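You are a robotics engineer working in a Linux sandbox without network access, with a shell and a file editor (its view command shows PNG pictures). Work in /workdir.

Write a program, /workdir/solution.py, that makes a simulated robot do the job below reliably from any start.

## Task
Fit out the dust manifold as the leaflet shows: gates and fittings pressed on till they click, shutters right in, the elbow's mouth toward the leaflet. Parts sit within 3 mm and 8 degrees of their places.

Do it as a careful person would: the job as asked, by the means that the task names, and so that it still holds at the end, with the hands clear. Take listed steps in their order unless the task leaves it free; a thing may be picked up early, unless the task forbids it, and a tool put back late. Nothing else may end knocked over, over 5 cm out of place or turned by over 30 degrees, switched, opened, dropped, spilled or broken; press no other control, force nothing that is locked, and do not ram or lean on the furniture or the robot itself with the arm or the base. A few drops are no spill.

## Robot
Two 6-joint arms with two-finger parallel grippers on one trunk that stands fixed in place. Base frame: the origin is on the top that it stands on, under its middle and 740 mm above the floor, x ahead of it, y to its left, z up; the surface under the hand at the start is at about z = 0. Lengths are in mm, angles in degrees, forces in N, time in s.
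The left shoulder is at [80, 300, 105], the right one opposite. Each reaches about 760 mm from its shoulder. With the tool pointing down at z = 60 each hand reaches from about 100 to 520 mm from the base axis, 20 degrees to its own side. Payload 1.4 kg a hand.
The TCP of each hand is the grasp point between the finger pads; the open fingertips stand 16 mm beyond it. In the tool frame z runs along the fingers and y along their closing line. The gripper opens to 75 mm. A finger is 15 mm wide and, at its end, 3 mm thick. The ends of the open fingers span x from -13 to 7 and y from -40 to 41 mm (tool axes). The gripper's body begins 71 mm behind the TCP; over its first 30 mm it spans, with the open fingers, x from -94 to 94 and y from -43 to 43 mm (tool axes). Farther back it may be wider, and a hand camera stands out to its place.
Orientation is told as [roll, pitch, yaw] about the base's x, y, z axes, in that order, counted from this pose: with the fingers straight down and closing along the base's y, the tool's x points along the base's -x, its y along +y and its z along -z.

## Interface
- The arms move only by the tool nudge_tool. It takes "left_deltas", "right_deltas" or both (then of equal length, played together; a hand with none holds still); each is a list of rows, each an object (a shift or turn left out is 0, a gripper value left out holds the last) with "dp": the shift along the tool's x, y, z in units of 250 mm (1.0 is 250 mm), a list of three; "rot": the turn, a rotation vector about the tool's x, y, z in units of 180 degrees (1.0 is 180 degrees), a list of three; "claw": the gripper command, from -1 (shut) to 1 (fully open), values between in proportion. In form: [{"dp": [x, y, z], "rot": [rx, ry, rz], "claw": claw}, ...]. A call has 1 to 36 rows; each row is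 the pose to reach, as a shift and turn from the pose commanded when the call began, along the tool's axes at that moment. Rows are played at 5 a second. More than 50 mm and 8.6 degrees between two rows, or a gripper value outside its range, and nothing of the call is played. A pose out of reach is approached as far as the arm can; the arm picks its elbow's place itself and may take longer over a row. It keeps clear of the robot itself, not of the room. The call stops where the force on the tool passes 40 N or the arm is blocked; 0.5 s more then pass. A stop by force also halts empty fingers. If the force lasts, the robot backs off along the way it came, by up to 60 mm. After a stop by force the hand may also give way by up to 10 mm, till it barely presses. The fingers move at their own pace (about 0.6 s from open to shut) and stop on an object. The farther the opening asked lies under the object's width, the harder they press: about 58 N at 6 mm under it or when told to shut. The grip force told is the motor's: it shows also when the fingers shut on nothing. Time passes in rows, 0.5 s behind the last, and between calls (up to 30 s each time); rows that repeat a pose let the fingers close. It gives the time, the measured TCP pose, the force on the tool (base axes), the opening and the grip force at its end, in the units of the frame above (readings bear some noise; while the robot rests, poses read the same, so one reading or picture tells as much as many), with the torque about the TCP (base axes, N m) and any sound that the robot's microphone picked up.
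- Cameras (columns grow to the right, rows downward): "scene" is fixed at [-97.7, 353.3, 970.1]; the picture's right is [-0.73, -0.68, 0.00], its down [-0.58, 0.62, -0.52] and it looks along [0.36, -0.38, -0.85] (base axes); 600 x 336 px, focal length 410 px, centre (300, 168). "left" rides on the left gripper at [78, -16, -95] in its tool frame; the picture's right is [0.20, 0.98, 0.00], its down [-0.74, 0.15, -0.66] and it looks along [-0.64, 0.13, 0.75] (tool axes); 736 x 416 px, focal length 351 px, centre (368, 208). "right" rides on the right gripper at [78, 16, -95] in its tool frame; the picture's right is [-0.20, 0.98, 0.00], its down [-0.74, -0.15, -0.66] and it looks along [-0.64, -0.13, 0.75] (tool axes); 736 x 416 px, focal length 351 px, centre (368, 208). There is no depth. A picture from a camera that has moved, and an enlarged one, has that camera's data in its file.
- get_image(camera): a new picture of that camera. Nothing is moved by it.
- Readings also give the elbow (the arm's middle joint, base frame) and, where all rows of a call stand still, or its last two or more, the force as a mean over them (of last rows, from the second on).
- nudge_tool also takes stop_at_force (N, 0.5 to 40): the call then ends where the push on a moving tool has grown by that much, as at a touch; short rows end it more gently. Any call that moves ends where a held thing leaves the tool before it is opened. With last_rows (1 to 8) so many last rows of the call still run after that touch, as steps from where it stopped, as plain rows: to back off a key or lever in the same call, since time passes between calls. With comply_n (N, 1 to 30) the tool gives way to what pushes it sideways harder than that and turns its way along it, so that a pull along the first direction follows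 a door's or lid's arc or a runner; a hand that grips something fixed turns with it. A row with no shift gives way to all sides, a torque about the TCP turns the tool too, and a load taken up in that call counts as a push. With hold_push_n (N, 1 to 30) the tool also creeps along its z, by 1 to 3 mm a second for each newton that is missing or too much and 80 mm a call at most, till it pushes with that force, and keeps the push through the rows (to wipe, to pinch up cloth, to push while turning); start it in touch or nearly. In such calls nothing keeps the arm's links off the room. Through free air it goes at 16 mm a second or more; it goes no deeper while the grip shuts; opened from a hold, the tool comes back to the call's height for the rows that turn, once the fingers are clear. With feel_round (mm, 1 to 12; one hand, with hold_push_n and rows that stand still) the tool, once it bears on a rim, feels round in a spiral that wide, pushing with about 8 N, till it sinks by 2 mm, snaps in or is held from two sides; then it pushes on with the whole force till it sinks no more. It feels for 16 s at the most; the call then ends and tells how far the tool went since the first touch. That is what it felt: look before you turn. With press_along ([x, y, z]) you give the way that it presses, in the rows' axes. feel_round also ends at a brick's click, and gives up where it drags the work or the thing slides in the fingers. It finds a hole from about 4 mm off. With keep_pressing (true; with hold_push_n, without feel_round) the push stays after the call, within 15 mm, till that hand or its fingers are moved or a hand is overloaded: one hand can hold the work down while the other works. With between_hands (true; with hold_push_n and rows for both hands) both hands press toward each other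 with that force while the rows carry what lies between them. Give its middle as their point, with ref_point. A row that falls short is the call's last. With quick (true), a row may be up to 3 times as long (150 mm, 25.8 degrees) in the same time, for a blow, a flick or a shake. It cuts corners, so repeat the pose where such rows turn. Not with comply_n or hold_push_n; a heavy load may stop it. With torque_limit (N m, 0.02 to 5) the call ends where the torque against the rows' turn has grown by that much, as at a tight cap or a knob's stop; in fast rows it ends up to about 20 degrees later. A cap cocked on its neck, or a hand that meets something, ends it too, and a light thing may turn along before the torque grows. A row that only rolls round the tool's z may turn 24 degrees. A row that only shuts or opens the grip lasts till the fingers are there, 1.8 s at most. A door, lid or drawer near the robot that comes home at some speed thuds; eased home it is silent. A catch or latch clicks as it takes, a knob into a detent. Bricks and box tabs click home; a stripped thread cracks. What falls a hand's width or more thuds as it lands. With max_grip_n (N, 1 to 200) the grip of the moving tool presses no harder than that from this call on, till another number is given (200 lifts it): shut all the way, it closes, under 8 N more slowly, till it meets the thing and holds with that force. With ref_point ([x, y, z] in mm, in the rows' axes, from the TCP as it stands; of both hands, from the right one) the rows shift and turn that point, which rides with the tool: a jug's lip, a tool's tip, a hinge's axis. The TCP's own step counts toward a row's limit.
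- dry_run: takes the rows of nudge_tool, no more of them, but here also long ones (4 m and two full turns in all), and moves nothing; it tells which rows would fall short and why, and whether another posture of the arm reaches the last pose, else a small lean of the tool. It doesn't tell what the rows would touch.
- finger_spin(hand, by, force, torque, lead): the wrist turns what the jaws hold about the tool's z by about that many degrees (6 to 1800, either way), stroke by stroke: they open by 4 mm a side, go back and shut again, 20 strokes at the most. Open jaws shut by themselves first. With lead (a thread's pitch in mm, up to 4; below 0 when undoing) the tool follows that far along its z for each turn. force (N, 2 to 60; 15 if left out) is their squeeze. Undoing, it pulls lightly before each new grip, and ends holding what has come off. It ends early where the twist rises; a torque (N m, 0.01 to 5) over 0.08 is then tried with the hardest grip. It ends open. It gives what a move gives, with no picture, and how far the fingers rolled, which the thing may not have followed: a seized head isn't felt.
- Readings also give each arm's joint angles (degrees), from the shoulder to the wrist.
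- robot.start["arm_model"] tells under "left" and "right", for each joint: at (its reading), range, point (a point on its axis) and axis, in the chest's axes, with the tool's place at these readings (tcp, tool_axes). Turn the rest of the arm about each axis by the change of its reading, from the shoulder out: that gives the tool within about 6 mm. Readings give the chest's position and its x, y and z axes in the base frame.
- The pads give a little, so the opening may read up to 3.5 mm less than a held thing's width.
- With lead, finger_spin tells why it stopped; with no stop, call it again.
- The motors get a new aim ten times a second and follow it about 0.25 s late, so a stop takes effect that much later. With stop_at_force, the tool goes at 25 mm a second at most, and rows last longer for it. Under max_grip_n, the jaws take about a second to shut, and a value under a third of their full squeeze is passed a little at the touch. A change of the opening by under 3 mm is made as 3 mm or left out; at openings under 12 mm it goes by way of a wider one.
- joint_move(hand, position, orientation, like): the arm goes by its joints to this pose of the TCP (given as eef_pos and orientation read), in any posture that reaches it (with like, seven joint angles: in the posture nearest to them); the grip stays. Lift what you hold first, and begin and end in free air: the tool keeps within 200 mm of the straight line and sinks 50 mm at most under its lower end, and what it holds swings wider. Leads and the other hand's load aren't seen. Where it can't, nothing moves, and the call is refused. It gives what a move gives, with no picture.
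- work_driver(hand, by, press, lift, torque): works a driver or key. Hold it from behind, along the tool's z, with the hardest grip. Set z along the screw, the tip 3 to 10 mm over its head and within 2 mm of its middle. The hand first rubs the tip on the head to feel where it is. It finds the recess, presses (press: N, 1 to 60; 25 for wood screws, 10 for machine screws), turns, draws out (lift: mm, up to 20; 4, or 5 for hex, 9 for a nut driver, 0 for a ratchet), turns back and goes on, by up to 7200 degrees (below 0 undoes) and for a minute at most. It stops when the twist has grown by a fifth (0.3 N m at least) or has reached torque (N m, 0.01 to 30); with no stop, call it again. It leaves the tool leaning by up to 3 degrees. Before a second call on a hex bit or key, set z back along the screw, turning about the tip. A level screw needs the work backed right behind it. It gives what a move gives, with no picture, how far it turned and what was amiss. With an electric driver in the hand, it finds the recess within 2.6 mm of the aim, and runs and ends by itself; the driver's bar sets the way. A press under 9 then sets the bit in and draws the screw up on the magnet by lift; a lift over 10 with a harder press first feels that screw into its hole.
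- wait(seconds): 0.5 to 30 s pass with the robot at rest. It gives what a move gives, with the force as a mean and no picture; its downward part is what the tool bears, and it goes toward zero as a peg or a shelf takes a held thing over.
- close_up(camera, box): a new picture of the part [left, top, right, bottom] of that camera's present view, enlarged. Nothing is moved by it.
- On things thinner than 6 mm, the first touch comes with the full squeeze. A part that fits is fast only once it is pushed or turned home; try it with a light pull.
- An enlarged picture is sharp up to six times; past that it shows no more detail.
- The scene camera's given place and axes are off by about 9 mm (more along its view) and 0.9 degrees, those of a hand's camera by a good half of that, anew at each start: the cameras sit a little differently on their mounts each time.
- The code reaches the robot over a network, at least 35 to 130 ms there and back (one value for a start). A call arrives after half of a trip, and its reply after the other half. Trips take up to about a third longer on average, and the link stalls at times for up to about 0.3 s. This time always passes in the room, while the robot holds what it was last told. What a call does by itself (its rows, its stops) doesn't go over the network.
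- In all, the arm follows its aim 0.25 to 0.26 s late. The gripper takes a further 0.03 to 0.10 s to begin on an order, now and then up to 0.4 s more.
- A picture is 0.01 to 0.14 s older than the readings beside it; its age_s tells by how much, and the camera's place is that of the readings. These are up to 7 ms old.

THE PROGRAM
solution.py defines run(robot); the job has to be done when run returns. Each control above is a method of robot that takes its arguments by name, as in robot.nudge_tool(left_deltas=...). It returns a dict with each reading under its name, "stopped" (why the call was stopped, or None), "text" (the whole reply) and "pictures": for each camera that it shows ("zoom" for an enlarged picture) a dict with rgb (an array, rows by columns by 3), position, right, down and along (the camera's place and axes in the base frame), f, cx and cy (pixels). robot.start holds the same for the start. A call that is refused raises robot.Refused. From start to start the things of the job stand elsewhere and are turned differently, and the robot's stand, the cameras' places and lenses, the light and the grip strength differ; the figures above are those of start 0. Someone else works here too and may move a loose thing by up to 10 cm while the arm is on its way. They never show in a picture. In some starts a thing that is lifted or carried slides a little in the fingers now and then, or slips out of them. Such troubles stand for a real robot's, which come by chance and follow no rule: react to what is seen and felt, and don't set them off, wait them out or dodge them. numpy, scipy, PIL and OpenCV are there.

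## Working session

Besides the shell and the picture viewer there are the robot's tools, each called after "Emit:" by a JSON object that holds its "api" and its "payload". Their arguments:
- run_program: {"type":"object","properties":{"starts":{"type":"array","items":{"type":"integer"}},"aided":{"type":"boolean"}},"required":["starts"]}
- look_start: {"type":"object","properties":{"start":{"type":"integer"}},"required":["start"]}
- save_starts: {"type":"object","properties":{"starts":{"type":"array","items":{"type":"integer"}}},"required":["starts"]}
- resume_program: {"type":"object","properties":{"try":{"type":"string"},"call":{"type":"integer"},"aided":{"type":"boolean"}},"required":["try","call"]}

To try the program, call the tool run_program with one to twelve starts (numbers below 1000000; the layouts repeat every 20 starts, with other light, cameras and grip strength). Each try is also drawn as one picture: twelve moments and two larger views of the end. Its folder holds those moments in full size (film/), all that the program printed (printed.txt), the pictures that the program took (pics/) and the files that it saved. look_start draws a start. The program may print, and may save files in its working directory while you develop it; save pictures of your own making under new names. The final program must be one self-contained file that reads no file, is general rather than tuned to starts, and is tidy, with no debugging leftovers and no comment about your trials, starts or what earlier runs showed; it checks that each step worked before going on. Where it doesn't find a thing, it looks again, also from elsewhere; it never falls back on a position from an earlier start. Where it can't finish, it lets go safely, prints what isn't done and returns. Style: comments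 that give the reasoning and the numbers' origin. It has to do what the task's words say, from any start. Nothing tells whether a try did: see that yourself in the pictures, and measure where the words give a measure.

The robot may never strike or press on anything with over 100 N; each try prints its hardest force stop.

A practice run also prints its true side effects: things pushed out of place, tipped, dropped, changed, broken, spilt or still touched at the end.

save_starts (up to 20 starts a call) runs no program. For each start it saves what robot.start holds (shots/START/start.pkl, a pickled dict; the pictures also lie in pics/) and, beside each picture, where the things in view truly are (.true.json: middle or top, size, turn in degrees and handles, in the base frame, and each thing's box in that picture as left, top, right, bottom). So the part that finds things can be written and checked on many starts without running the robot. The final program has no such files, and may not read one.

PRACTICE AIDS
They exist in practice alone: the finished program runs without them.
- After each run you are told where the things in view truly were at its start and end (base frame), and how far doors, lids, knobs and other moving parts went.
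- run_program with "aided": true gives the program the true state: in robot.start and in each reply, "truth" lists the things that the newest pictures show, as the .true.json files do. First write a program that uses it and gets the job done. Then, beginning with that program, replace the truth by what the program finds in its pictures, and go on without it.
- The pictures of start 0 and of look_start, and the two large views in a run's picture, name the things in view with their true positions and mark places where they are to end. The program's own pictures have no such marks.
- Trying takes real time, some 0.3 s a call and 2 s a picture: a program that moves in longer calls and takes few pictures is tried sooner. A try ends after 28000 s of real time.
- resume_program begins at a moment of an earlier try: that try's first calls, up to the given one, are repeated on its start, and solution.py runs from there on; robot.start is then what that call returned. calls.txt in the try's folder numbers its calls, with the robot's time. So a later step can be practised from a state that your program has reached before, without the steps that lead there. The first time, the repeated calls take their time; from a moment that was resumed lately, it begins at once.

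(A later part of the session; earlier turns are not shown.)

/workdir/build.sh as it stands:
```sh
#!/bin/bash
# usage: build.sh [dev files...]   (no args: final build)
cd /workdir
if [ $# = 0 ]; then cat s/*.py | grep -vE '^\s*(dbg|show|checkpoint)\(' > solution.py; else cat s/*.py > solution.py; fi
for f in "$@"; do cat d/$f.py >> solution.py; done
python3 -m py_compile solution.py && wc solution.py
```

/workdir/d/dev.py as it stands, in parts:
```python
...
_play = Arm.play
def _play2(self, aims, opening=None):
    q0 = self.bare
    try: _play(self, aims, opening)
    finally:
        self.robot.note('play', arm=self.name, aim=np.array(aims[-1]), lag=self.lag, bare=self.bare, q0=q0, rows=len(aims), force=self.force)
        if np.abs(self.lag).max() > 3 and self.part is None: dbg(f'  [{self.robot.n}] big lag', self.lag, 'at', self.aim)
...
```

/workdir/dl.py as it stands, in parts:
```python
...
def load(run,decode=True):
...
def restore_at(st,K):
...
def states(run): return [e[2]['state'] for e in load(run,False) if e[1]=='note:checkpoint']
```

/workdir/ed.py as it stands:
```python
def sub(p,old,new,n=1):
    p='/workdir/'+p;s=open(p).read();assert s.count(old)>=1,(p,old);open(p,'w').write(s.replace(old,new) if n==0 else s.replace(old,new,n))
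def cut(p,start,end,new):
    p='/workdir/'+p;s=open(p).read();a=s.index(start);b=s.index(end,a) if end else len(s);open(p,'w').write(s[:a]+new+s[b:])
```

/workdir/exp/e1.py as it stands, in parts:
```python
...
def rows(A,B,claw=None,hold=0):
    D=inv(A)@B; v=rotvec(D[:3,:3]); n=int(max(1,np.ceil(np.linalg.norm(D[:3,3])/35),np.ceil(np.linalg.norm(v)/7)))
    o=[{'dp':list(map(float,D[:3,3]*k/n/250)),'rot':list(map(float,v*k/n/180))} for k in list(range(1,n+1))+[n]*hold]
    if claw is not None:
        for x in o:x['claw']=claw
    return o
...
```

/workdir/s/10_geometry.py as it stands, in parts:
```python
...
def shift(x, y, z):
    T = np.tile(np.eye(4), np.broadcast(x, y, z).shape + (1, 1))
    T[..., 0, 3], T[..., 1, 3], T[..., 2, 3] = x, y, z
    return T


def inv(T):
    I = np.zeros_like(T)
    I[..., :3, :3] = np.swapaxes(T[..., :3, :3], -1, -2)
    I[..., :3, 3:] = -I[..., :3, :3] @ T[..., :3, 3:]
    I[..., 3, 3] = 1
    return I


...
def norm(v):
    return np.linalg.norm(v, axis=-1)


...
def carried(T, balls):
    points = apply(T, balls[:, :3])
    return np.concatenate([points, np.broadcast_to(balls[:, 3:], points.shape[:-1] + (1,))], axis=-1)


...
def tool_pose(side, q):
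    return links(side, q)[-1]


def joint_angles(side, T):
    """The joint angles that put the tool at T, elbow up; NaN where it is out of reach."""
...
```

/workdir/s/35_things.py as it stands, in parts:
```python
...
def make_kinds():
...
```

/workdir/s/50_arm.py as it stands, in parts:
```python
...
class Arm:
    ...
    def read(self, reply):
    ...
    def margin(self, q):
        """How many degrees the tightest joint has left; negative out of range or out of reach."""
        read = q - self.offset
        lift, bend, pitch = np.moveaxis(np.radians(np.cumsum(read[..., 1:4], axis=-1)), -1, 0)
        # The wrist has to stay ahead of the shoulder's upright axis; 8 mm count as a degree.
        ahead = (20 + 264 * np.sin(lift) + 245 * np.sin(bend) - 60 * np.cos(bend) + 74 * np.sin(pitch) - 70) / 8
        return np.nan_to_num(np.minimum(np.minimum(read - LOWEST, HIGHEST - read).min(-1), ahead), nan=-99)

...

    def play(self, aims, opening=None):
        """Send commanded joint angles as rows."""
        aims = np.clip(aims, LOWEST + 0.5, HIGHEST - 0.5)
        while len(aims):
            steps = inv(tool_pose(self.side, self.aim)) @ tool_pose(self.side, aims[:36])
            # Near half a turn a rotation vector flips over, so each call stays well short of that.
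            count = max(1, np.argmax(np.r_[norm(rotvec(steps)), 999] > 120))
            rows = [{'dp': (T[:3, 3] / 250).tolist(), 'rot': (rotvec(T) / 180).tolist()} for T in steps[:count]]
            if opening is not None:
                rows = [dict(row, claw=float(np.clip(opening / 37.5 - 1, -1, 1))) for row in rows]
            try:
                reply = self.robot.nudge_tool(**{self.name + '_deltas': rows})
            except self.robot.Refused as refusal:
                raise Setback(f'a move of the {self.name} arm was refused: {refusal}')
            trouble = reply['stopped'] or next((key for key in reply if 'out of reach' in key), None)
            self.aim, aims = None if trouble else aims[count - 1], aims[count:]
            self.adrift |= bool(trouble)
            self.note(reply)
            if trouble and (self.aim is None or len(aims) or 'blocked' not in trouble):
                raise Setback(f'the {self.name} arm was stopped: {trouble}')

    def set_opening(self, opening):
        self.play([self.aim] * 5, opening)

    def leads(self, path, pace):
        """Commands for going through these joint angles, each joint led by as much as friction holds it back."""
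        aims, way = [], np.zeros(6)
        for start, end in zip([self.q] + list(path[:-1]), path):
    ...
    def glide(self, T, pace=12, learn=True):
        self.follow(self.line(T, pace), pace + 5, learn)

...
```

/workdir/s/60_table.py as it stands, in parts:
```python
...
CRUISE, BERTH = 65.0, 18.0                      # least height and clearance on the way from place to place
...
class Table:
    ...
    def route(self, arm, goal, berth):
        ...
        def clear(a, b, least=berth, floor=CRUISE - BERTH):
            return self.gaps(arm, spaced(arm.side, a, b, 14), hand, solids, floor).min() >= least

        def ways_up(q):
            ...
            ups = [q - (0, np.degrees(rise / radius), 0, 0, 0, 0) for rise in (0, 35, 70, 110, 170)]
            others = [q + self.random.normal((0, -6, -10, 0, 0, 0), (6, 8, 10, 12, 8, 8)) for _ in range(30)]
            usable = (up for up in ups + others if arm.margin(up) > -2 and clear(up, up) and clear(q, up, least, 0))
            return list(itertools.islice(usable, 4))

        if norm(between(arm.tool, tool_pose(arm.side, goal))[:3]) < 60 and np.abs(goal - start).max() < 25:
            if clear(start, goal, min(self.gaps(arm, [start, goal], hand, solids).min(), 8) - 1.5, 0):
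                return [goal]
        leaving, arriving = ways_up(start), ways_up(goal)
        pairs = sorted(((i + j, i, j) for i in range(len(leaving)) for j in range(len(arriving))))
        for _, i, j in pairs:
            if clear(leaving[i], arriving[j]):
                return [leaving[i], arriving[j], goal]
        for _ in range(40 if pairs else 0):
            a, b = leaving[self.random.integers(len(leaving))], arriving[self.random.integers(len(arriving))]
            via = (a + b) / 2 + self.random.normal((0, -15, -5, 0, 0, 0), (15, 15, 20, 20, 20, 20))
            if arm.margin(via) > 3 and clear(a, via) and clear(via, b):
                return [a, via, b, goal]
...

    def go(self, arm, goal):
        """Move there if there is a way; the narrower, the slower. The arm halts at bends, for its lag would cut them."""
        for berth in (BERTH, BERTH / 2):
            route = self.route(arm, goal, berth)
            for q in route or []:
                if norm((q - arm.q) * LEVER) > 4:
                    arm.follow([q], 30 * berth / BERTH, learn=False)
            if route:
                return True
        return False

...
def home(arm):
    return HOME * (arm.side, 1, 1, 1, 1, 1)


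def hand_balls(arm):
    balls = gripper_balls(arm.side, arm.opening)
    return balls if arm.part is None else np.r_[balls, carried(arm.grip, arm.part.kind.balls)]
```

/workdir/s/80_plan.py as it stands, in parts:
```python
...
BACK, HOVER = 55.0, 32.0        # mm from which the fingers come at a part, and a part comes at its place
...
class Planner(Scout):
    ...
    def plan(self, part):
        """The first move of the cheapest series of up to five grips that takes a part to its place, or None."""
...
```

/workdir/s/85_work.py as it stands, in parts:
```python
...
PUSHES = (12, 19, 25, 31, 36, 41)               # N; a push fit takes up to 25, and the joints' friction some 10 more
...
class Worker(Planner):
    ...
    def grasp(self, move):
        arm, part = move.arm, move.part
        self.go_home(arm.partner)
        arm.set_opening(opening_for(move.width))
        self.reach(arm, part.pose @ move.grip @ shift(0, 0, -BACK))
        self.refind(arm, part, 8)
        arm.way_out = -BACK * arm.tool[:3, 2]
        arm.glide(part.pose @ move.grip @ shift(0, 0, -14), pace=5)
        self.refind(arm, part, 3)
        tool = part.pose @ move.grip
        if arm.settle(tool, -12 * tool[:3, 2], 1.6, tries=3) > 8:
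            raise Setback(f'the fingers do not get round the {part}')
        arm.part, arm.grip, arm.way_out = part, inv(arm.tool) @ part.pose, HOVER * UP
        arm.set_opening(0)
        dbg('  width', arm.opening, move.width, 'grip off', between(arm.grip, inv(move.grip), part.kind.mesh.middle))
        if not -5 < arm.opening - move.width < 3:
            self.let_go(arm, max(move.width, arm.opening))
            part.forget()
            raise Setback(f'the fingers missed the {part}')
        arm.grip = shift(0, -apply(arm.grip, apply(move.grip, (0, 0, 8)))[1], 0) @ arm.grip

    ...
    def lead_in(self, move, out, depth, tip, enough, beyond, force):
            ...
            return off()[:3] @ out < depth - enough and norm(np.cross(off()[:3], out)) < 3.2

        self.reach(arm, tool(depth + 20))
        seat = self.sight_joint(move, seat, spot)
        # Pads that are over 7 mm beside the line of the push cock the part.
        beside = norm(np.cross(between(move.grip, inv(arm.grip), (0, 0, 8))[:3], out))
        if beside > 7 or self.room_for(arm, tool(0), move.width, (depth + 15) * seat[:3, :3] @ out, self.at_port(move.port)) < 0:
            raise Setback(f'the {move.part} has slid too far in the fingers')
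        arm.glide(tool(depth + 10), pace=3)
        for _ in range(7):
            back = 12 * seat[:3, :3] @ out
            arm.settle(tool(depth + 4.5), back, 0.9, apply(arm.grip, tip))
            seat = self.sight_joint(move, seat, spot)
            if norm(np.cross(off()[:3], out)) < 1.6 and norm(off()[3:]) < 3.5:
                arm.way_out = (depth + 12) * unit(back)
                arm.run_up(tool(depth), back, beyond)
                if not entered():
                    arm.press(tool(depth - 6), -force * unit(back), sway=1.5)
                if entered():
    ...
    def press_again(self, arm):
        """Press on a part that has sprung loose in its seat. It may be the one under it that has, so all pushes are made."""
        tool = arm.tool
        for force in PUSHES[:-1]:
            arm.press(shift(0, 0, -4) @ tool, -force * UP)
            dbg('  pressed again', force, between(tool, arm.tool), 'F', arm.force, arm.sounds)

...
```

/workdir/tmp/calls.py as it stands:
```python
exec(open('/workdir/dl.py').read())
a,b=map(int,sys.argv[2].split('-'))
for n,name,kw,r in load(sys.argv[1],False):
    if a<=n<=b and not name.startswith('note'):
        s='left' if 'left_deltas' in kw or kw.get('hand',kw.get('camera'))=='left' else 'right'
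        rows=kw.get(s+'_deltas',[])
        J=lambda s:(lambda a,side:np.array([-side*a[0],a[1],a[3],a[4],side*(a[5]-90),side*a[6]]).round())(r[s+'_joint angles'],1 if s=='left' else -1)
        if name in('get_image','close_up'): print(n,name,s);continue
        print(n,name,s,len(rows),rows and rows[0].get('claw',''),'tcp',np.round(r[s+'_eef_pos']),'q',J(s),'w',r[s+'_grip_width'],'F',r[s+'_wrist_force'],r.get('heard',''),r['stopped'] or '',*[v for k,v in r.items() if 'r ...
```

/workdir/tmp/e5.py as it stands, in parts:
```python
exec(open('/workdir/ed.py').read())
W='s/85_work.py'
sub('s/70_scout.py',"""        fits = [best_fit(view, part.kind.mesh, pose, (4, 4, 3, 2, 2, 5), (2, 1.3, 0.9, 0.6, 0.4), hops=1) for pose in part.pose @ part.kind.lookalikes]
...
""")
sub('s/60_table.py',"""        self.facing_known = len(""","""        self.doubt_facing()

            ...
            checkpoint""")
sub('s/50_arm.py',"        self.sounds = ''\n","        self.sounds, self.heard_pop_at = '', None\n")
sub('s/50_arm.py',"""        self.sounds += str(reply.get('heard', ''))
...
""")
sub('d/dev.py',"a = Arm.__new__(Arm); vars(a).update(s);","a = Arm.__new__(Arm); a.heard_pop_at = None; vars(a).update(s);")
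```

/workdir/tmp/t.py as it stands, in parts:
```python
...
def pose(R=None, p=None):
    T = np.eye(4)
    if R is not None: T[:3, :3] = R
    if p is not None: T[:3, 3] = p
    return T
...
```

View /workdir/runs/025_start59/film.png

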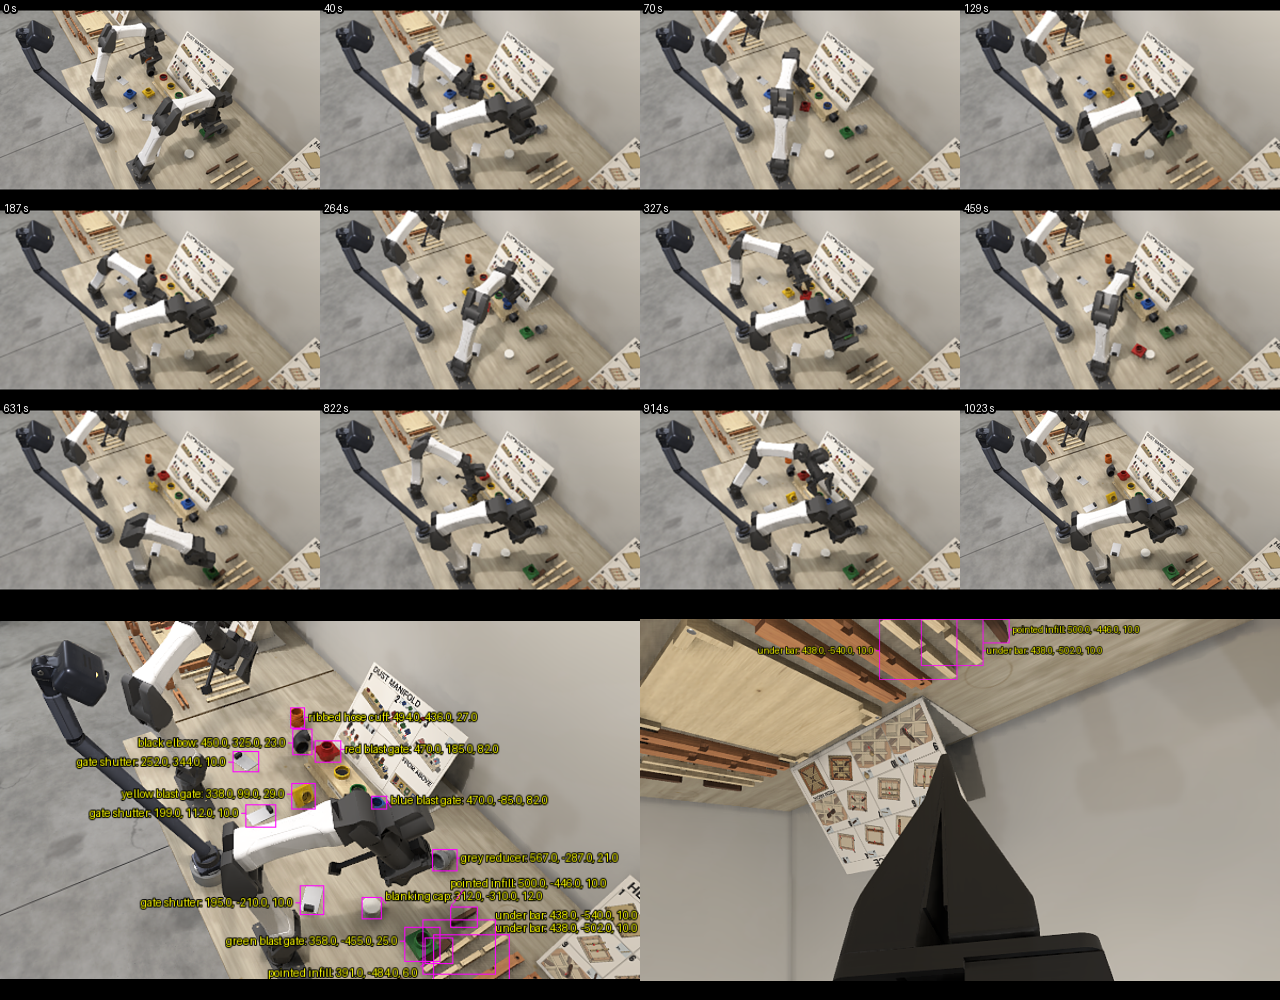

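```bash
cd /workdir && grep -v "^   run" runs/025_start59/debug.txt | cut -c1-190 | head -90
```

```text
[193] checkpoint step
slot yellow gate [91 69 77 68 66 48 56 46] 0.61 202
[202] checkpoint step
== red gate right lean 30 width 56 to None [344.76  80.66   0.     0.     0.    25.04] from [ 293.16 -290.1     2.86   -0.42   -0.32  -64.72]
[207] refind red gate [-1.86 -0.92 -5.9   0.13  0.3   0.12] 0.70 0.51 319 [103, 103, 103]
[209] refind red gate [ 0.03  0.22  0.58  0.02 -0.11 -0.07] 0.69 0.56 301 [99, 99, 99]
  width 55.7 56 grip off [-0.36 -0.67  0.73  0.01 -0.03  0.39]
[218] in hand [ 0.74 -0.16 -0.5   0.26  0.03  0.28] 0.71 0.59 278 96 55.7
[222] in hand [-0.11 -0.07  0.1   0.3  -0.16  0.21] 0.68 0.58 276 91 55.7
  put down -9 [-0.27  0.29  1.2   0.6  -0.41 -0.44] lag [ 0.4   2.03  1.87 -2.45  1.19 -1.18] [-0.8 -2.5 10.8]
[231] refind red gate [ 1.68 -0.31 -0.76  0.42  0.18 -0.32] 0.56 0.46 317 [85, 85, 85]
[231] checkpoint step
== red gate left lean 22 width 56 to red [478.9  178.95  57.2    0.     0.    -0.49] from [346.09  80.82   0.44   0.46  -0.02  24.73]
[238] refind red gate [-0.04 -0.49 -1.54 -0.11 -0.15  0.1 ] 0.69 0.53 319 [100, 99, 100]
[240] refind red gate [ 0.47 -0.36  0.04 -0.23  0.01  0.07] 0.66 0.59 310 [115, 114, 113]
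  width 55.7 56 grip off [ 0.68  0.28 -0.82  0.11  0.24 -0.55]
[245] in hand [ 0.11  0.22 -0.26 -0.08  0.18  0.08] 0.73 0.65 285 107 55.7
[249] in hand [ 0.2  -0.08 -0.1   0.09  0.36  0.02] 0.75 0.66 193 72 55.7
[249] host [-2.29  0.1  -0.63 -0.   -0.12 -0.02] 0.66 0.62 249
   part from seat [-1.65 -1.26 34.71  0.32  0.74 -0.32]
[253] in hand [-0.    0.01 -0.1  -0.09 -0.38 -0.02] 0.72 0.67 275 106 55.7
[253] host [ 1.29  1.2  -1.06  0.04 -0.09  0.  ] 0.64 0.66 165
   part from seat [-1.13 -1.88 20.93 -0.12 -0.45  0.86]
[256] in hand [ 0.   -0.01 -0.01  0.03  0.14 -0.02] 0.74 0.68 286 113 55.7
[256] host [ 0.21  0.24 -0.3   0.02 -0.05 -0.02] 0.64 0.66 161
   part from seat [-0.28  0.16 19.04  0.05  0.35 -0.12]
  entered [ 1.15 -0.58  1.22 -0.2  -0.28  0.31] F [ 0.4 -0.7  2.7] lag [ 0.37  1.09  1.08 -1.1  -0.81  0.46]
  entered [ 1.15 -0.58  1.22 -0.2  -0.28  0.31] F [ 0.4 -0.7  2.7] lag [ 0.37  1.09  1.08 -1.1  -0.81  0.46]
  pressed 12 [ 1.64 -0.55  1.57 -0.3  -0.39  0.04] F [ 1.   0.1 14.8] lag [ 0.32  4.52  3.73  4.16 -1.02 -0.72] 
  pressed 19 [-0.67 -0.28 -0.79  0.32 -0.05 -0.28] F [ 0.6  0.7 23.1] lag [-0.25  6.44  4.8   6.05  0.17 -0.54] snap
[263] checkpoint step
== green gate right lean 37 width 40 to None [313.51 111.41   0.     0.     0.    49.93] from [ 480.65 -276.14    0.79    0.2    -0.85  -91.64]
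[269] refind green gate [-0.33  1.41 -3.94  0.29  0.23 -0.26] 0.63 0.45 314 [81, 84, 81]
[271] refind green gate [-0.79  0.78  0.9  -0.03  0.03  0.14] 0.63 0.50 311 [97, 97, 97]
  width 38.0 40 grip off [-0.28 -1.07  1.12 -0.04  0.07 -0.15]
[280] in hand [ 0.03  0.03 -0.26 -0.26  0.07  0.54] 0.68 0.56 303 99 38.0
[282] SETBACK the right arm was stopped: stopped in row 7 (right hand): the held thing left the tool; the commanded pose is now the measured one
[284] checkpoint step
== yellow gate left lean 82 width 60 to None [343.28 113.25  17.63  62.     0.     3.99] from [376.84 171.43  15.05  62.38  -0.29  91.52]
[350] refind yellow gate [ 1.45 -2.36  0.95 -0.28 -0.83  0.07] 0.60 0.60 228 [83, 83, 83]
[352] refind yellow gate [ 0.11  0.01 -0.04 -0.19 -0.1   0.09] 0.61 0.58 245 [86, 86]
  width 59.3 60 grip off [ 0.21 -1.07  0.87 -0.41  0.02 -0.02]
[359] in hand [-0.02 -0.    0.04 -0.2   0.07 -0.22] 0.67 0.62 221 79 59.3
[363] in hand [ 3.19  0.06  6.3  -0.06  0.27  0.16] 0.68 0.62 220 82 59.3
  put down -9 [ 0.6   0.61 -1.18  0.4   0.26  0.37] lag [-0.36  1.18  2.29 -2.84 -1.12  0.38] [ 1.1  1.5 10.5]
[372] refind yellow gate [ 0.1   1.   -1.14 -0.65  0.07  0.78] 0.63 0.59 221 [80, 80, 80]
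[372] checkpoint step
slot yellow gate [107  82  97  82  69  49  59  49] 0.61 438
```

```bash
cd /workdir && export OMP_NUM_THREADS=1 OPENBLAS_NUM_THREADS=1; python3 tmp/calls.py 025_start59 276-300 | cut -c1-200; python3 - <<'E'
exec(open('/workdir/dl.py').read())
L=load('025_start59',False)
for n,name,kw,r in L:
    if name=='note:play' and n in(281,282): print(n,kw)
    if name=='nudge_tool' and n==282: print(np.array([x['dp']+x['rot'] for x in kw['right_deltas']])*[250,250,250,180,180,180]); print(r['text'][-600:])
E
cat tmp/slips.py
```

```text
276 nudge_tool right 3  tcp [ 468. -259.   58.] q [ 13.  18. 101.  40. -30. -55.] w 59.6 F [-0.9, -0.4, -1.0]  
277 nudge_tool right 9  tcp [ 473. -266.   45.] q [ 12.  20. 101.  38. -29. -53.] w 59.8 F [-1.1, 1.5, 3.5]  
278 nudge_tool right 5 -1.0 tcp [ 473. -267.   45.] q [ 12.  20. 101.  38. -29. -52.] w 38.0 F [-1.8, 1.2, 4.2]  
279 nudge_tool right 5  tcp [ 467. -268.   78.] q [ 12.  18.  97.  45. -29. -52.] w 38.0 F [-0.3, 0.5, -0.8]  
280 close_up right
281 nudge_tool right 8  tcp [ 445. -272.  241.] q [ 11.  -7.  97.  45. -28. -52.] w 38.0 F [-0.7, 0.7, -1.8]  
282 nudge_tool right 18  tcp [ 441. -174.  206.] q [ 21.  -0.  95.  44. -15. -32.] w 0.0 F [-1.7, -0.3, -0.6]  stopped in row 7 (right hand): the held thing left the tool; the commanded pose is now th
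283 joint_move left 0 [] tcp [290. 413. 276.] q [ 25. -16.  86.  76.   3.   3.] w 74.8 F [0.2, 0.2, -0.4]  
284 joint_move right 0 [] tcp [ 441. -174.  206.] q [ 21.  -0.  95.  44. -15. -31.] w 0.0 F [0.5, 0.0, 1.2]  
285 nudge_tool right 21  tcp [ 292. -283.  200.] q [-38.  -7. 120.  83.  55. -50.] w 0.0 F [1.0, -1.3, 0.2]  
286 nudge_tool right 3  tcp [ 289. -282.  198.] q [-38.  -7. 120.  83.  56. -49.] w 0.0 F [0.3, -0.8, 0.5]  
287 get_image right
288 nudge_tool right 7  tcp [ 345. -205.  275.] q [ -13.  -12.  104.   78.   53. -115.] w 0.0 F [-0.9, -0.2, -1.9]  
289 nudge_tool right 3  tcp [ 347. -206.  272.] q [ -13.  -10.  104.   78.   52. -114.] w 0.0 F [-1.2, 0.4, -1.1]  
290 get_image right
291 nudge_tool right 8  tcp [ 512. -190.  271.] q [  -4.   26.   59.   76.   43. -111.] w 0.0 F [-2.7, -0.2, -2.4]  
292 nudge_tool right 3  tcp [ 512. -194.  279.] q [  -5.   26.   58.   77.   42. -110.] w 0.0 F [1.5, 0.6, -0.5]  
293 get_image right
294 nudge_tool right 19  tcp [ 298. -405.  280.] q [-25. -16.  85.  75.   2.  -1.] w 0.0 F [0.6, -0.2, 1.7]  
295 nudge_tool right 3  tcp [ 299. -405.  275.] q [-25. -15.  86.  75.   2.  -0.] w 0.0 F [-0.6, 0.2, 0.8]  
296 nudge_tool left 18  tcp [301. 449. 272.] q [  4. -10.  94.  82.  35. -85.] w 74.8 F [-0.9, 0.5, 1.3]  
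297 nudge_tool left 6  tcp [322. 443. 278.] q [  -0.   -9.   96.   83.   43. -106.] w 74.8 F [0.2, 1.1, 0.5]  
298 get_image left
299 nudge_tool left 18  tcp [233. 328. 183.] q [  0. -23. 109.  80.  10.   2.] w 74.8 F [1.3, -1.6, 1.2]  
300 nudge_tool left 19  tcp [245. 200. 199.] q [  1. -36. 122.  77. -23. 112.] w 74.8 F [0.4, -0.7, 1.6]  
281 {'arm': 'right', 'aim': array([ 11.15,  -7.31,  95.34,  45.53, -27.94, -52.23]), 'lag': array([-0.1 , -0.49, -1.5 ,  0.69,  0.35,  0.25]), 'bare': array([ 11.28,  -6.79,  96.91,  44.79, -28.33, -52.51]), 'q0': array([ 11.58,  17.88,  96.79,  45.2 , -28.78, -52.5 ]), 'rows': 8, 'force': array([-0.7,  0.7, -1.8])}
[[  15.4     8.5     4.3    -1.47    2.3    -3.44]
 [  31.14   16.54    8.06   -3.      4.55   -6.88]
 [  47.79   27.89    4.75   -5.99    7.27  -12.49]
 [  64.52   38.64    0.72   -9.15    9.83  -18.09]
 [  81.3    48.8    -3.98  -12.46   12.21  -23.68]
 [  98.12   58.38   -9.32  -15.94   14.42  -29.25]
 [ 114.97   67.38  -15.25  -19.58   16.45  -34.78]
 [ 131.84   75.8   -21.75  -23.39   18.32  -40.26]
 [ 148.72   83.67  -28.8   -27.35   20.    -45.69]
 [ 165.62   90.97  -36.37  -31.48   21.51  -51.05]
 [ 182.55   97.73  -44.46  -35.78   22.84  -56.32]
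 [ 199.49  103.92  -53.06  -40.24   23.97  -61.5 ]
 [ 216.45  109.55  -62.16  -44.87   24.92  -66.56]
 [ 233.44  114.62  -71.78  -49.67   25.68  -71.49]
 [ 250.45  119.09  -81.9   -54.64   26.23  -76.28]
 [ 267.46  122.97  -92.54  -59.79   26.58  -80.9 ]
 [ 284.49  126.22 -103.71  -65.11   26.72  -85.34]
 [ 301.49  128.81 -115.42  -70.62   26.64  -89.57]]

left_elbow: [12.9, 277.9, 359.0]
right_eef_pos: [441.1, -173.7, 206.1]
right_orientation: [14.7, -42.1, -21.7]
right_wrist_force: [-1.7, -0.3, -0.6]
right_ft_torque: [-0.01, 0.02, -0.02]
right_grip_width: 0.0
right_finger_force: 37.1
right_joint angles: [21.2, -0.2, 0.0, 94.7, 43.6, 104.8, 31.5]
right_elbow: [78.1, -293.1, 369.0]
right joints allow a turn about the tool's z of: [80.0, -150.0]
chest position: [-0.2, -0.0, 105.1]
chest axes: [[1.0, 0.0, 0.0], [0.0, 1.0, 0.0], [0.0, 0.0, 1.0]]
stopped in row 7 (right hand): the held thing left the tool; the commanded pose is now the measured one
282 {'arm': 'right', 'aim': array([53.44, 20.28, 83.32, 39.01, 27.15, 36.45]), 'lag': array([0., 0., 0., 0., 0., 0.]), 'bare': array([ 21.22,  -0.25,  94.66,  43.57, -14.8 , -31.51]), 'q0': array([ 11.28,  -6.79,  96.91,  44.79, -28.33, -52.51]), 'rows': 24, 'force': array([-1.7, -0.3, -0.6])}
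exec(open('/workdir/dl.py').read())
for d in sorted(glob.glob('runs/'+sys.argv[1])):
    run=os.path.basename(d)
    try: L=load(run,False)
    except Exception as e: continue
    part=None;t_grip=None;start=None
    for i,(n,name,kw,r) in enumerate(L):
        if name=='nudge_tool':
            side='left' if 'left_deltas' in kw else 'right';rows=kw[side+'_deltas']
            if rows[0].get('claw')==-1: t_grip=r['time_s'];start=np.array(r[side+'_eef_pos']);ng=n
            if r.get('stopped') and 'left the tool' in r['stopped']:
                lk=[e[2] for e in L[:i] if e[1]=='note:look'][-1]
                print(run,n,side,'held',lk['part'],'calls since grip',n-ng,'s',round(r['time_s']-t_grip,1),'from',start,'at',r[side+'_eef_pos'],r.get('heard'),r[side+'_grip_width'])
```

```bash
cd /workdir && export OMP_NUM_THREADS=1 OPENBLAS_NUM_THREADS=1; cat > tmp/slips2.py <<'E'
exec(open('/workdir/dl.py').read())
for d in sorted(glob.glob('runs/'+sys.argv[1])):
    run=os.path.basename(d)
    try: L=load(run,False)
    except Exception as e: continue
    part=None;t_grip=None;start=None
    for i,(n,name,kw,r) in enumerate(L):
        if name=='nudge_tool':
            side='left' if 'left_deltas' in kw else 'right';rows=kw[side+'_deltas']
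            if rows[0].get('claw')==-1: t_grip=r['time_s'];start=np.array(r[side+'_eef_pos']);ng=n
            if r.get('stopped') and 'left the tool' in r['stopped'] and t_grip:
                lk=[e[2] for e in L[:i] if e[1]=='note:look'][-1];at=np.array(r[side+'_eef_pos'])
                col,kind=(lk['part'].split()+[''])[:2];land=None
                before=[t['centre'] for e in L[:i] for t in e[3].get('truth',[]) or []]
                for e in L[i+1:i+400]:
                    ts=[t for t in e[3].get('truth',[]) or [] if kind and kind in t['name'] and (kind!='gate' or t['name'].startswith(col)) and (kind!='shutter' or all(norm(np.subtract(t['centre'],b))>3 for b in before))]
                    if ts: land=np.array(ts[0]['centre']);break
                print(run,n,side,lk['part'],'| s %.1f'%(r['time_s']-t_grip),'at',at.round(),'land',land,'dist',None if land is None else round(norm((land-at)[:2])),r.get('heard'))
E
python3 tmp/slips2.py '0[12]*'
```

```text
019_start13 609 right grey reducer | s 16.9 at [252. 170. 208.] land [216. -75.  31.] dist 247 thud
019_start15 613 right steel shutter | s 3.2 at [284. -73. 126.] land [291. -32.  10.] dist 41 None
019_start16 282 right steel shutter | s 27.5 at [ 357. -295.   97.] land [ 360. -280.   10.] dist 15 None
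019_start16 544 right steel shutter | s 5.2 at [ 268. -417.  126.] land [ 327. -365.   10.] dist 79 thud
019_start17 264 right None | s 1.6 at [272.   6.  68.] land None dist None None
019_start17 461 right steel shutter | s 6.3 at [ 297. -323.  129.] land [ 289. -386.   10.] dist 63 thud
019_start17 834 right black elbow | s 5.2 at [421.  25. 138.] land [306. -45.  23.] dist 134 None
023_start42 195 left yellow gate | s 5.4 at [424. 118. 146.] land [356. 119.  29.] dist 68 None
023_start56 839 right steel shutter | s 133.4 at [ 365. -215.   88.] land [ 376. -234.   15.] dist 22 None
023_start56 1368 left steel shutter | s 3.5 at [295. -81.  60.] land [309. -17.  39.] dist 65 None
023_start56 1544 left None | s 1.6 at [ 325. -167.   68.] land None dist None None
023_start56 2282 left steel shutter | s 7.9 at [312.  31.  58.] land [331.  73.  10.] dist 46 None
023_start58 431 right steel shutter | s 23.0 at [349. -86. 117.] land [360. -97.  10.] dist 15 None
023_start58 556 left None | s 1.5 at [256. 348.  73.] land None dist None None
023_start58 777 left steel shutter | s 28.7 at [398. 182. 115.] land [297. 392.  10.] dist 233 None
023_start58 993 left steel shutter | s 6.3 at [324.  -2. 142.] land [309. -93.  10.] dist 92 thud
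023_start59 570 right steel shutter | s 9.5 at [287.  16.  59.] land [297.  63.  10.] dist 48 thud
023_start59 589 right steel shutter | s 7.3 at [348. -84. 107.] land [376. -63.  15.] dist 35 None
023_start59 1174 right white cap | s 8.2 at [ 340. -309.   94.] land [ 321. -299.   12.] dist 22 None
023_start59 1308 right grey reducer | s 4.4 at [ 536. -293.  179.] land [ 602. -271.   21.] dist 69 thud
024_start42 708 left black elbow | s 4.3 at [326. 159. 117.] land [338. 152.  37.] dist 14 None
024_start44 379 left steel shutter | s 5.4 at [297. 126. 106.] land [305.  94.  10.] dist 33 None
024_start44 397 left steel shutter | s 3.6 at [273.  88. 134.] land [306.  20.   3.] dist 76 None
024_start44 512 left steel shutter | s 5.2 at [266. -44. 144.] land [ 264. -107.   10.] dist 63 None
024_start46 201 left blue gate | s 4.1 at [504. 319. 194.] land [764. 348.  25.] dist 261 thud
024_start56 337 left None | s 1.6 at [166.   7.  63.] land None dist None None
024_start59 140 left red gate | s 9.0 at [237. -94.  84.] land [ 288. -284.   25.] dist 196 None
024_start59 188 right None | s 1.7 at [351. 151.  84.] land None dist None None
024_start59 456 right green gate | s 6.7 at [ 455. -140.  176.] land [ 677. -267.   25.] dist 255 None
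025_start59 282 right green gate | s 6.6 at [ 441. -174.  206.] land [ 358. -455.   25.] dist 293 None
```

```bash
cd /workdir && cat > tmp/e.py <<'E'
exec(open('/workdir/ed.py').read())
p='s/50_arm.py'
sub(p,"""    def play(self, aims, opening=None):
        \"\"\"Send commanded joint angles as rows.\"\"\"""","""    def play(self, aims, opening=None, **options):
        \"\"\"Send commanded joint angles as rows.\"\"\"""")
sub(p,"""nudge_tool(**{self.name + '_deltas': rows})""","""nudge_tool(**{self.name + '_deltas': rows}, **options)""")
sub(p,"""    def set_opening(self, opening):
        self.play([self.aim] * 5, opening)
""","""    def set_opening(self, opening):
        self.play([self.aim] * 5, opening, max_grip_n=FIRM)

    def squeeze(self, force):
        self.play([self.aim] * 8, 0, max_grip_n=force)
""")
sub(p,"""LEVER = ""","""GENTLE, FIRM = 12, 200                                      # N; the pads would flick a part that slips from a firm grip far off
LEVER = """)
p='s/85_work.py'
sub(p,"""        arm.set_opening(0)
""","""        arm.squeeze(GENTLE)
""")
sub(p,"""        arm.glide(tool(depth + 10), pace=3)
""","""        arm.glide(tool(depth + 10), pace=3)
        arm.squeeze(FIRM)
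""")
sub(p,"""        tool = arm.tool
        for force in PUSHES[:-1]:""","""        arm.squeeze(FIRM)
        tool = arm.tool
        for force in PUSHES[:-1]:""")
sub('d/dev.py',"def _play2(self, aims, opening=None):","def _play2(self, aims, opening=None, **o):")
sub('d/dev.py',"try: _play(self, aims, opening)","try: _play(self, aims, opening, **o)")
E
python3 tmp/e.py; grep -n "^==\|checkpoint" runs/024_start59/debug.txt | head -8 | cut -c1-150;  grep -n "^==\|checkpoint\|SETB" runs/024_start46/debug.txt | head -12 | cut -c1-150; python3 res.py 025_start59 263 1 full
```

```text
1:[10] checkpoint step
14:[45] checkpoint step
17:[77] checkpoint step
19:[81] checkpoint step
21:[85] checkpoint step
23:[88] checkpoint step
24:== blue gate right lean 30 width 56 to blue [476.6  -91.04  57.2    0.     0.    -0.49]
45:[124] checkpoint step
1:[10] checkpoint step
12:[45] checkpoint step
14:[60] checkpoint step
16:[65] checkpoint step
18:[68] checkpoint step
20:[72] checkpoint step
21:== red gate left lean 22 width 56 to red [472.18 194.48  57.2    0.     0.     1.1 ]
41:[105] checkpoint step
42:== yellow gate left lean 22 width 56 to yellow [473.91 104.5   57.2    0.     0.     1.1 ]
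62:[137] checkpoint step
63:== green gate right lean 30 width 56 to green [475.64  14.52  57.2    0.     0.     1.1 ]
90:[179] checkpoint step
  2233  15601 131531 solution.py
resume 025_start59 at 263 step
```

Emit:
{"api": "resume_program", "payload": {"try": "025_start59", "call": 263, "aided": true}}

```text
start 59: the program ran to its end; ended at 652 s after 32 calls; force stops 0; side effects: none; picture: runs/026_start59/film.png
truly, at the start (base frame, mm): gate shutter middle [199.0, 112.0, 10.0], turned 93.0 degrees; gate shutter middle [261.0, -8.0, 10.0], turned -122.0 degrees; gate shutter middle [252.0, 344.0, 10.0], turned -163.0 degrees; gate shutter middle [195.0, -210.0, 10.0], turned -42.0 degrees; black elbow middle [450.0, 325.0, 23.0], turned 138.0 degrees; yellow blast gate middle [342.0, 149.0, 25.0], turned 8.0 degrees; grey reducer middle [566.0, -284.0, 21.0], turned 3.0 degrees; green blast gate middle [476.0, -266.0, 25.0], turned 179.0 degrees; ribbed hose cuff middle [494.0, 436.0, 27.0], turned 145.0 degrees; blue blast gate middle [239.0, 195.0, 25.0], turned -66.0 degrees; blanking cap middle [324.0, -323.0, 12.0], turned -92.0 degrees; pointed infill middle [380.0, -446.0, 10.0], turned 0.0 degrees; pointed infill middle [500.0, -446.0, 10.0], turned 0.0 degrees; under bar middle [438.0, -496.0, 10.0], turned 0.0 degrees; under bar middle [438.0, -540.0, 10.0], turned 0.0 degrees; frame stile middle [428.0, -592.0, 10.0], turned 0.0 degrees
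truly, at the end (base frame, mm): gate shutter middle [199.0, 112.0, 10.0], turned 93.0 degrees; gate shutter middle [252.0, 344.0, 10.0], turned -163.0 degrees; gate shutter middle [195.0, -210.0, 10.0], turned -42.0 degrees; red blast gate middle [470.0, 185.0, 82.0], turned -90.0 degrees; black elbow middle [450.0, 325.0, 23.0], turned 138.0 degrees; yellow blast gate middle [391.0, 175.0, 29.0], turned 2.0 degrees; grey reducer middle [567.0, -287.0, 21.0], turned -24.0 degrees; green blast gate middle [309.0, 119.0, 25.0], turned -39.0 degrees; ribbed hose cuff middle [494.0, 436.0, 27.0], turned 145.0 degrees; blue blast gate middle [470.0, -85.0, 82.0], turned -90.0 degrees; blanking cap middle [327.0, -327.0, 12.0], turned -97.0 degrees; pointed infill middle [380.0, -446.0, 10.0], turned 0.0 degrees; under bar middle [438.0, -496.0, 10.0], turned 0.0 degrees; under bar middle [438.0, -540.0, 10.0], turned 0.0 degrees; pointed infill middle [500.0, -446.0, 10.0], turned 0.0 degrees; frame stile middle [428.0, -592.0, 10.0], turned 0.0 degrees
done ['yellow gate', 'green gate', 'steel shutter', 'steel shutter', 'steel shutter', 'steel shutter', 'black elbow', 'grey reducer', 'orange cuff', 'white cap']
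295 651.6 57 10
```

```bash
cd /workdir && export OMP_NUM_THREADS=1 OPENBLAS_NUM_THREADS=1; cat runs/026_start59/debug.txt | cut -c1-170;  python3 tmp/calls.py 026_start59 276-295 | cut -c1-200; python3 - <<'E'
exec(open('/workdir/dl.py').read())
L=load('026_start59',False)
print([(n,r['time_s'],r['right_grip_width'],r['right_finger_force']) for n,name,kw,r in L if name=='nudge_tool'])
E
```

```text
[265] checkpoint step
== green gate right lean 37 width 40 to None [313.51 111.41   0.     0.     0.    49.93] from [ 480.65 -276.14    0.79    0.2    -0.85  -91.64]
[271] refind green gate [-0.7   1.74 -3.73  0.16  0.22 -0.07] 0.61 0.45 313 [82, 81, 82]
[273] refind green gate [-0.33  0.38  0.63  0.1   0.11 -0.04] 0.64 0.50 311 [97, 97, 97]
   run [ 0.64  0.34  0.72  0.3  -0.15 -0.1 ] lag [-0.52  1.01  0.9  -1.11  0.98  0.52]
  width 38.4 40 grip off [ 0.56 -0.8   0.48  0.19 -0.12 -0.27]
[278] in hand [ 0.64 -0.32 -0.58  0.25 -0.1  -0.27] 0.68 0.57 303 100 38.4
[283] in hand [ 0.04 -0.01  0.05  0.2  -0.21  0.1 ] 0.72 0.63 304 114 38.4
  put down -9 [3.07 3.71 1.   1.55 0.   0.06] lag [-0.23  1.75  1.64 -1.39 -0.01  0.43] [-0.8 -0.9  6.5]
[292] refind green gate [ 1.5   0.55 -1.14  0.66  0.09  0.01] 0.65 0.52 313 [97, 97, 97]
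276 nudge_tool right 8 -1.0 tcp [ 473. -266.   45.] q [ 12.  20. 101.  38. -29. -52.] w 38.4 F [-1.6, 0.3, 3.2]  
277 nudge_tool right 5  tcp [ 468. -267.   78.] q [ 12.  18.  97.  45. -29. -52.] w 38.4 F [-0.1, -0.1, -0.3]  
278 close_up right
279 nudge_tool right 8  tcp [ 448. -271.  243.] q [ 12.  -6.  96.  45. -29. -53.] w 38.4 F [-0.2, -0.5, -1.6]  
280 nudge_tool right 18  tcp [356.  38. 153.] q [45. 15. 87. 41. 16. 18.] w 38.4 F [-2.2, -2.1, -1.6]  
281 nudge_tool right 6  tcp [303. 104. 144.] q [53. 19. 84. 40. 26. 36.] w 38.4 F [-1.2, -1.6, -0.8]  
282 nudge_tool right 5  tcp [304. 105.  79.] q [53. 28. 84. 40. 26. 36.] w 38.4 F [-0.9, -2.4, -1.0]  
283 close_up right
284 nudge_tool right 3  tcp [306. 103.  78.] q [52. 28. 84. 40. 26. 36.] w 38.4 F [-1.0, 0.0, -0.3]  
285 nudge_tool right 5  tcp [307. 104.  64.] q [52. 28. 87. 37. 26. 36.] w 38.4 F [-0.3, 0.0, 0.3]  
286 nudge_tool right 5  tcp [310. 107.  55.] q [52. 29. 88. 35. 26. 36.] w 38.4 F [-0.2, 0.0, 0.2]  
287 nudge_tool right 5  tcp [310. 109.  52.] q [52. 29. 88. 33. 26. 36.] w 38.4 F [0.4, -0.9, 2.2]  
288 nudge_tool right 6  tcp [311. 110.  52.] q [52. 29. 89. 32. 27. 36.] w 38.4 F [-0.8, -0.9, 6.5]  
289 nudge_tool right 4  tcp [311. 111.  53.] q [52. 29. 89. 32. 27. 36.] w 38.4 F [0.6, 1.3, 0.5]  
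290 nudge_tool right 5 0.5573333333333332 tcp [311. 111.  53.] q [52. 29. 89. 32. 27. 36.] w 58.4 F [0.3, 0.6, 0.1]  
291 nudge_tool right 6  tcp [318.  75.  99.] q [48. 22. 89. 40. 29. 39.] w 58.4 F [0.4, -0.4, -0.5]  
292 get_image right
293 nudge_tool right 23  tcp [ 314. -393.  273.] q [-22. -14.  86.  74.   4.   0.] w 58.4 F [-0.1, 0.4, -1.9]  
294 nudge_tool right 3  tcp [ 296. -404.  277.] q [-26. -16.  86.  75.   2.  -2.] w 58.4 F [-0.3, 1.0, -0.8]  
295 nudge_tool right 3  tcp [ 298. -402.  277.] q [-25. -16.  86.  75.   3.  -0.] w 58.4 F [-0.6, -0.4, 0.0]  
[(266, 596.3, 74.5, 0.0), (267, 597.5, 74.5, 0.1), (268, 599.3, 59.6, 0.1), (269, 602.5, 59.6, 0.1), (270, 603.7, 59.6, 0.0), (272, 607.8, 59.6, 0.1), (274, 610.4, 59.6, 0.1), (275, 612.8, 59.6, 0.1), (276, 616.5, 38.4, 14.9), (277, 618.1, 38.4, 14.7), (279, 621.4, 38.4, 14.4), (280, 625.6, 38.4, 14.2), (281, 627.4, 38.4, 14.6), (282, 629.0, 38.4, 14.9), (284, 630.9, 38.4, 14.4), (285, 632.5, 38.4, 14.7), (286, 634.1, 38.4, 14.6), (287, 635.7, 38.4, 14.5), (288, 637.5, 38.4, 14.2), (289, 638.9, 38.4, 14.4), (290, 640.7, 58.4, 0.2), (291, 642.5, 58.4, 0.1), (293, 649.3, 58.4, 0.1), (294, 650.5, 58.4, 0.0), (295, 651.6, 58.4, 0.1)]
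```

```bash
cd /workdir && export OMP_NUM_THREADS=1 OPENBLAS_NUM_THREADS=1; cp s/60_table.py tmp/60_old.py; cat > tmp/e.py <<'E'
exec(open('/workdir/ed.py').read())
p='s/60_table.py'
cut(p,"        leaving, arriving = ways_up(start), ways_up(goal)\n","    def go(self, arm, goal):",'''        def drop(route):
            qs = np.concatenate([np.linspace(a, b, 5) for a, b in zip(route, route[1:])])
            return carried(tool_pose(arm.side, qs), hand)[..., 2].min(1).max() + 15 * len(route)

        leaving, arriving = ways_up(start), ways_up(goal)
        pairs = sorted(itertools.product(range(len(leaving)), range(len(arriving))), key=sum)
        routes = [[leaving[i], arriving[j]] for i, j in pairs]
        # Detours lead round the front of things at the same height, or anywhere higher up.
        for a, b in routes[:4] * 12:
            aside = shift(*self.random.normal((-70, 0, 10), (50, 70, 15)))
            routes.append([a, joint_angles(arm.side, aside @ tool_pose(arm.side, (a + b) / 2)), b])
        for a, b in routes[:len(pairs)] * 3:
            routes.append([a, (a + b) / 2 + self.random.normal((0, -15, -5, 0, 0, 0), (15, 15, 20, 20, 20, 20)), b])
        routes = [route for route in routes if len(route) == 2 or arm.margin(route[1]) > 3]
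        # A load is carried as low as can be, for it may slip out, and bounces the farther the higher it was.
        for route in routes if arm.part is None else sorted(routes, key=drop):
            if all(clear(a, b) for a, b in zip(route, route[1:])):
                return route + [goal]
        return None

''')
E
python3 tmp/e.py; cat > tmp/t80.py <<'E'
exec(open('/workdir/dl.py').read())
# carry heights with the old and the new route
src=open('tmp/60_old.py').read();G=dict(globals());exec(src,G);old=G['Table'].route
K=make_kinds();rows=[]
for run in sys.argv[1:]:
    for st in states(run)[5:]:
        S=restore_at(st,K)
        if any(a.part for a in S.arms): continue
        todo=next((t for t in ([p for p in stg if not p.fitted] for stg in (S.parts[:4],S.parts[4:8],S.parts[8:])) if t),[])
        todo=[p for p in todo if p.pose is not None and p.facing_known]
        if not todo: continue
        m=S.plan(todo[-1])
        if not m: continue
        a=m.arm;a.partner.bare=home(a.partner)-a.partner.offset
        a.bare=joint_angles(a.side,shift(0,0,HOVER)@m.part.pose@m.grip)-a.offset;a.part,a.grip,a.opening=m.part,inv(m.grip),m.width
        goal=joint_angles(a.side,(m.target@shift(-76,0,0) if m.port and m.part.kind.name=='shutter' else shift(0,0,HOVER+4)@m.release)@m.grip);o=[]
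        for f in (old,Table.route):
            t=time.time();r=f(S,a,goal,BERTH) or f(S,a,goal,BERTH/2);t=time.time()-t
            if r is None: o+=[-1,t,0];continue
            r=[a.q]+r;qs=np.concatenate([np.linspace(x,y,9) for x,y in zip(r,r[1:])]);P=carried(tool_pose(a.side,qs),hand_balls(a))
            o+=[P[...,2].min(1).max(),t,norm(np.diff(tool_pose(a.side,qs)[:,:3,3],axis=0)).sum()]
        print(run,st['n'],str(m.part),m.port,np.round(o,1));rows.append(o)
print(np.mean(rows,0),np.percentile(rows,90,0))
E
timeout 550 python3 tmp/t80.py 024_start46 024_start45 2>&1 | tail -50
```

```text
024_start46 72 blue gate None [ 95.7   0.2 439.5  95.7   0.2 439.5]
024_start46 105 blue gate None [187.7   0.3 601.1  98.1   0.3 502.1]
024_start46 137 blue gate None [187.7   0.3 623.6  95.5   0.2 554.5]
024_start46 179 blue gate None [187.7   0.3 614.1  96.1   0.3 503.9]
024_start46 187 blue gate None [137.5   0.3 587.9 137.5   0.7 587.9]
024_start45 104 green gate None [ 69.6   0.1 140.4  69.6   0.1 140.4]
024_start45 108 blue gate None [ 89.5   0.3 258.5  82.7   0.2 218.7]
024_start45 155 blue gate None [252.6   0.2 463.   89.5   0.2 222.1]
024_start45 180 blue gate None [214.2   0.2 428.4  89.5   0.2 212.7]
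024_start45 210 blue gate None [123.6   0.2 588.7  99.3   0.3 565. ]
024_start45 234 blue gate blue [106.7   0.1 197.4 106.7   0.2 197.4]
024_start45 271 yellow gate None [ 99.2   0.1 388.8  99.2   0.2 388.8]
024_start45 296 yellow gate yellow [157.1   0.2 375.2  93.2   0.3 464.7]
024_start45 326 steel shutter blue [196.1   0.2 726.8 110.8   0.2 341.3]
024_start45 357 steel shutter green [214.    0.2 438.   88.9   0.2 252.8]
024_start45 394 steel shutter green [109.4   0.1 227.1 126.5   0.2 343.5]
024_start45 431 steel shutter None [213.2   1.3 574.6 174.8   2.4 604.9]
024_start45 459 steel shutter yellow [ 90.4   0.1 116.1  90.4   0.1 116.1]
024_start45 496 white cap blue [159.    0.1 395.3 127.7   0.2 385.4]
024_start45 499 white cap blue [159.    0.1 395.3 127.7   0.2 385.4]
024_start45 503 white cap blue [159.    0.1 395.3 127.7   0.2 385.4]
024_start45 508 white cap blue [159.    0.1 395.3 127.7   0.2 385.4]
024_start45 510 white cap blue [159.    0.1 395.3 127.7   0.2 385.4]
024_start45 543 white cap blue [159.    0.2 395.3 127.7   0.2 385.4]
024_start45 572 grey reducer None [194.6   0.6 786.9 194.6   1.6 786.9]
024_start45 596 grey reducer None [137.6   0.3 585.7 101.6   0.6 501.1]
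024_start45 622 grey reducer yellow [225.4   0.3 450.5 127.7   0.3 343.1]
024_start45 652 black elbow None [264.5   0.7 834.  135.2   0.8 560.6]
024_start45 682 black elbow None [105.9   0.2 327.4  80.5   0.2 383.5]
024_start45 709 black elbow red [189.3   0.2 305.9 133.3   0.2 272.3]
[160.12   0.26 448.37 112.77   0.37 393.86] [215.34   0.37 633.9  135.43   0.75 567.28]
```

```bash
cd /workdir && ./build.sh dev full && rm -rf tmp/s_027 && cp -r s tmp/s_027
```

```text
  2239  15690 121794 solution.py
```

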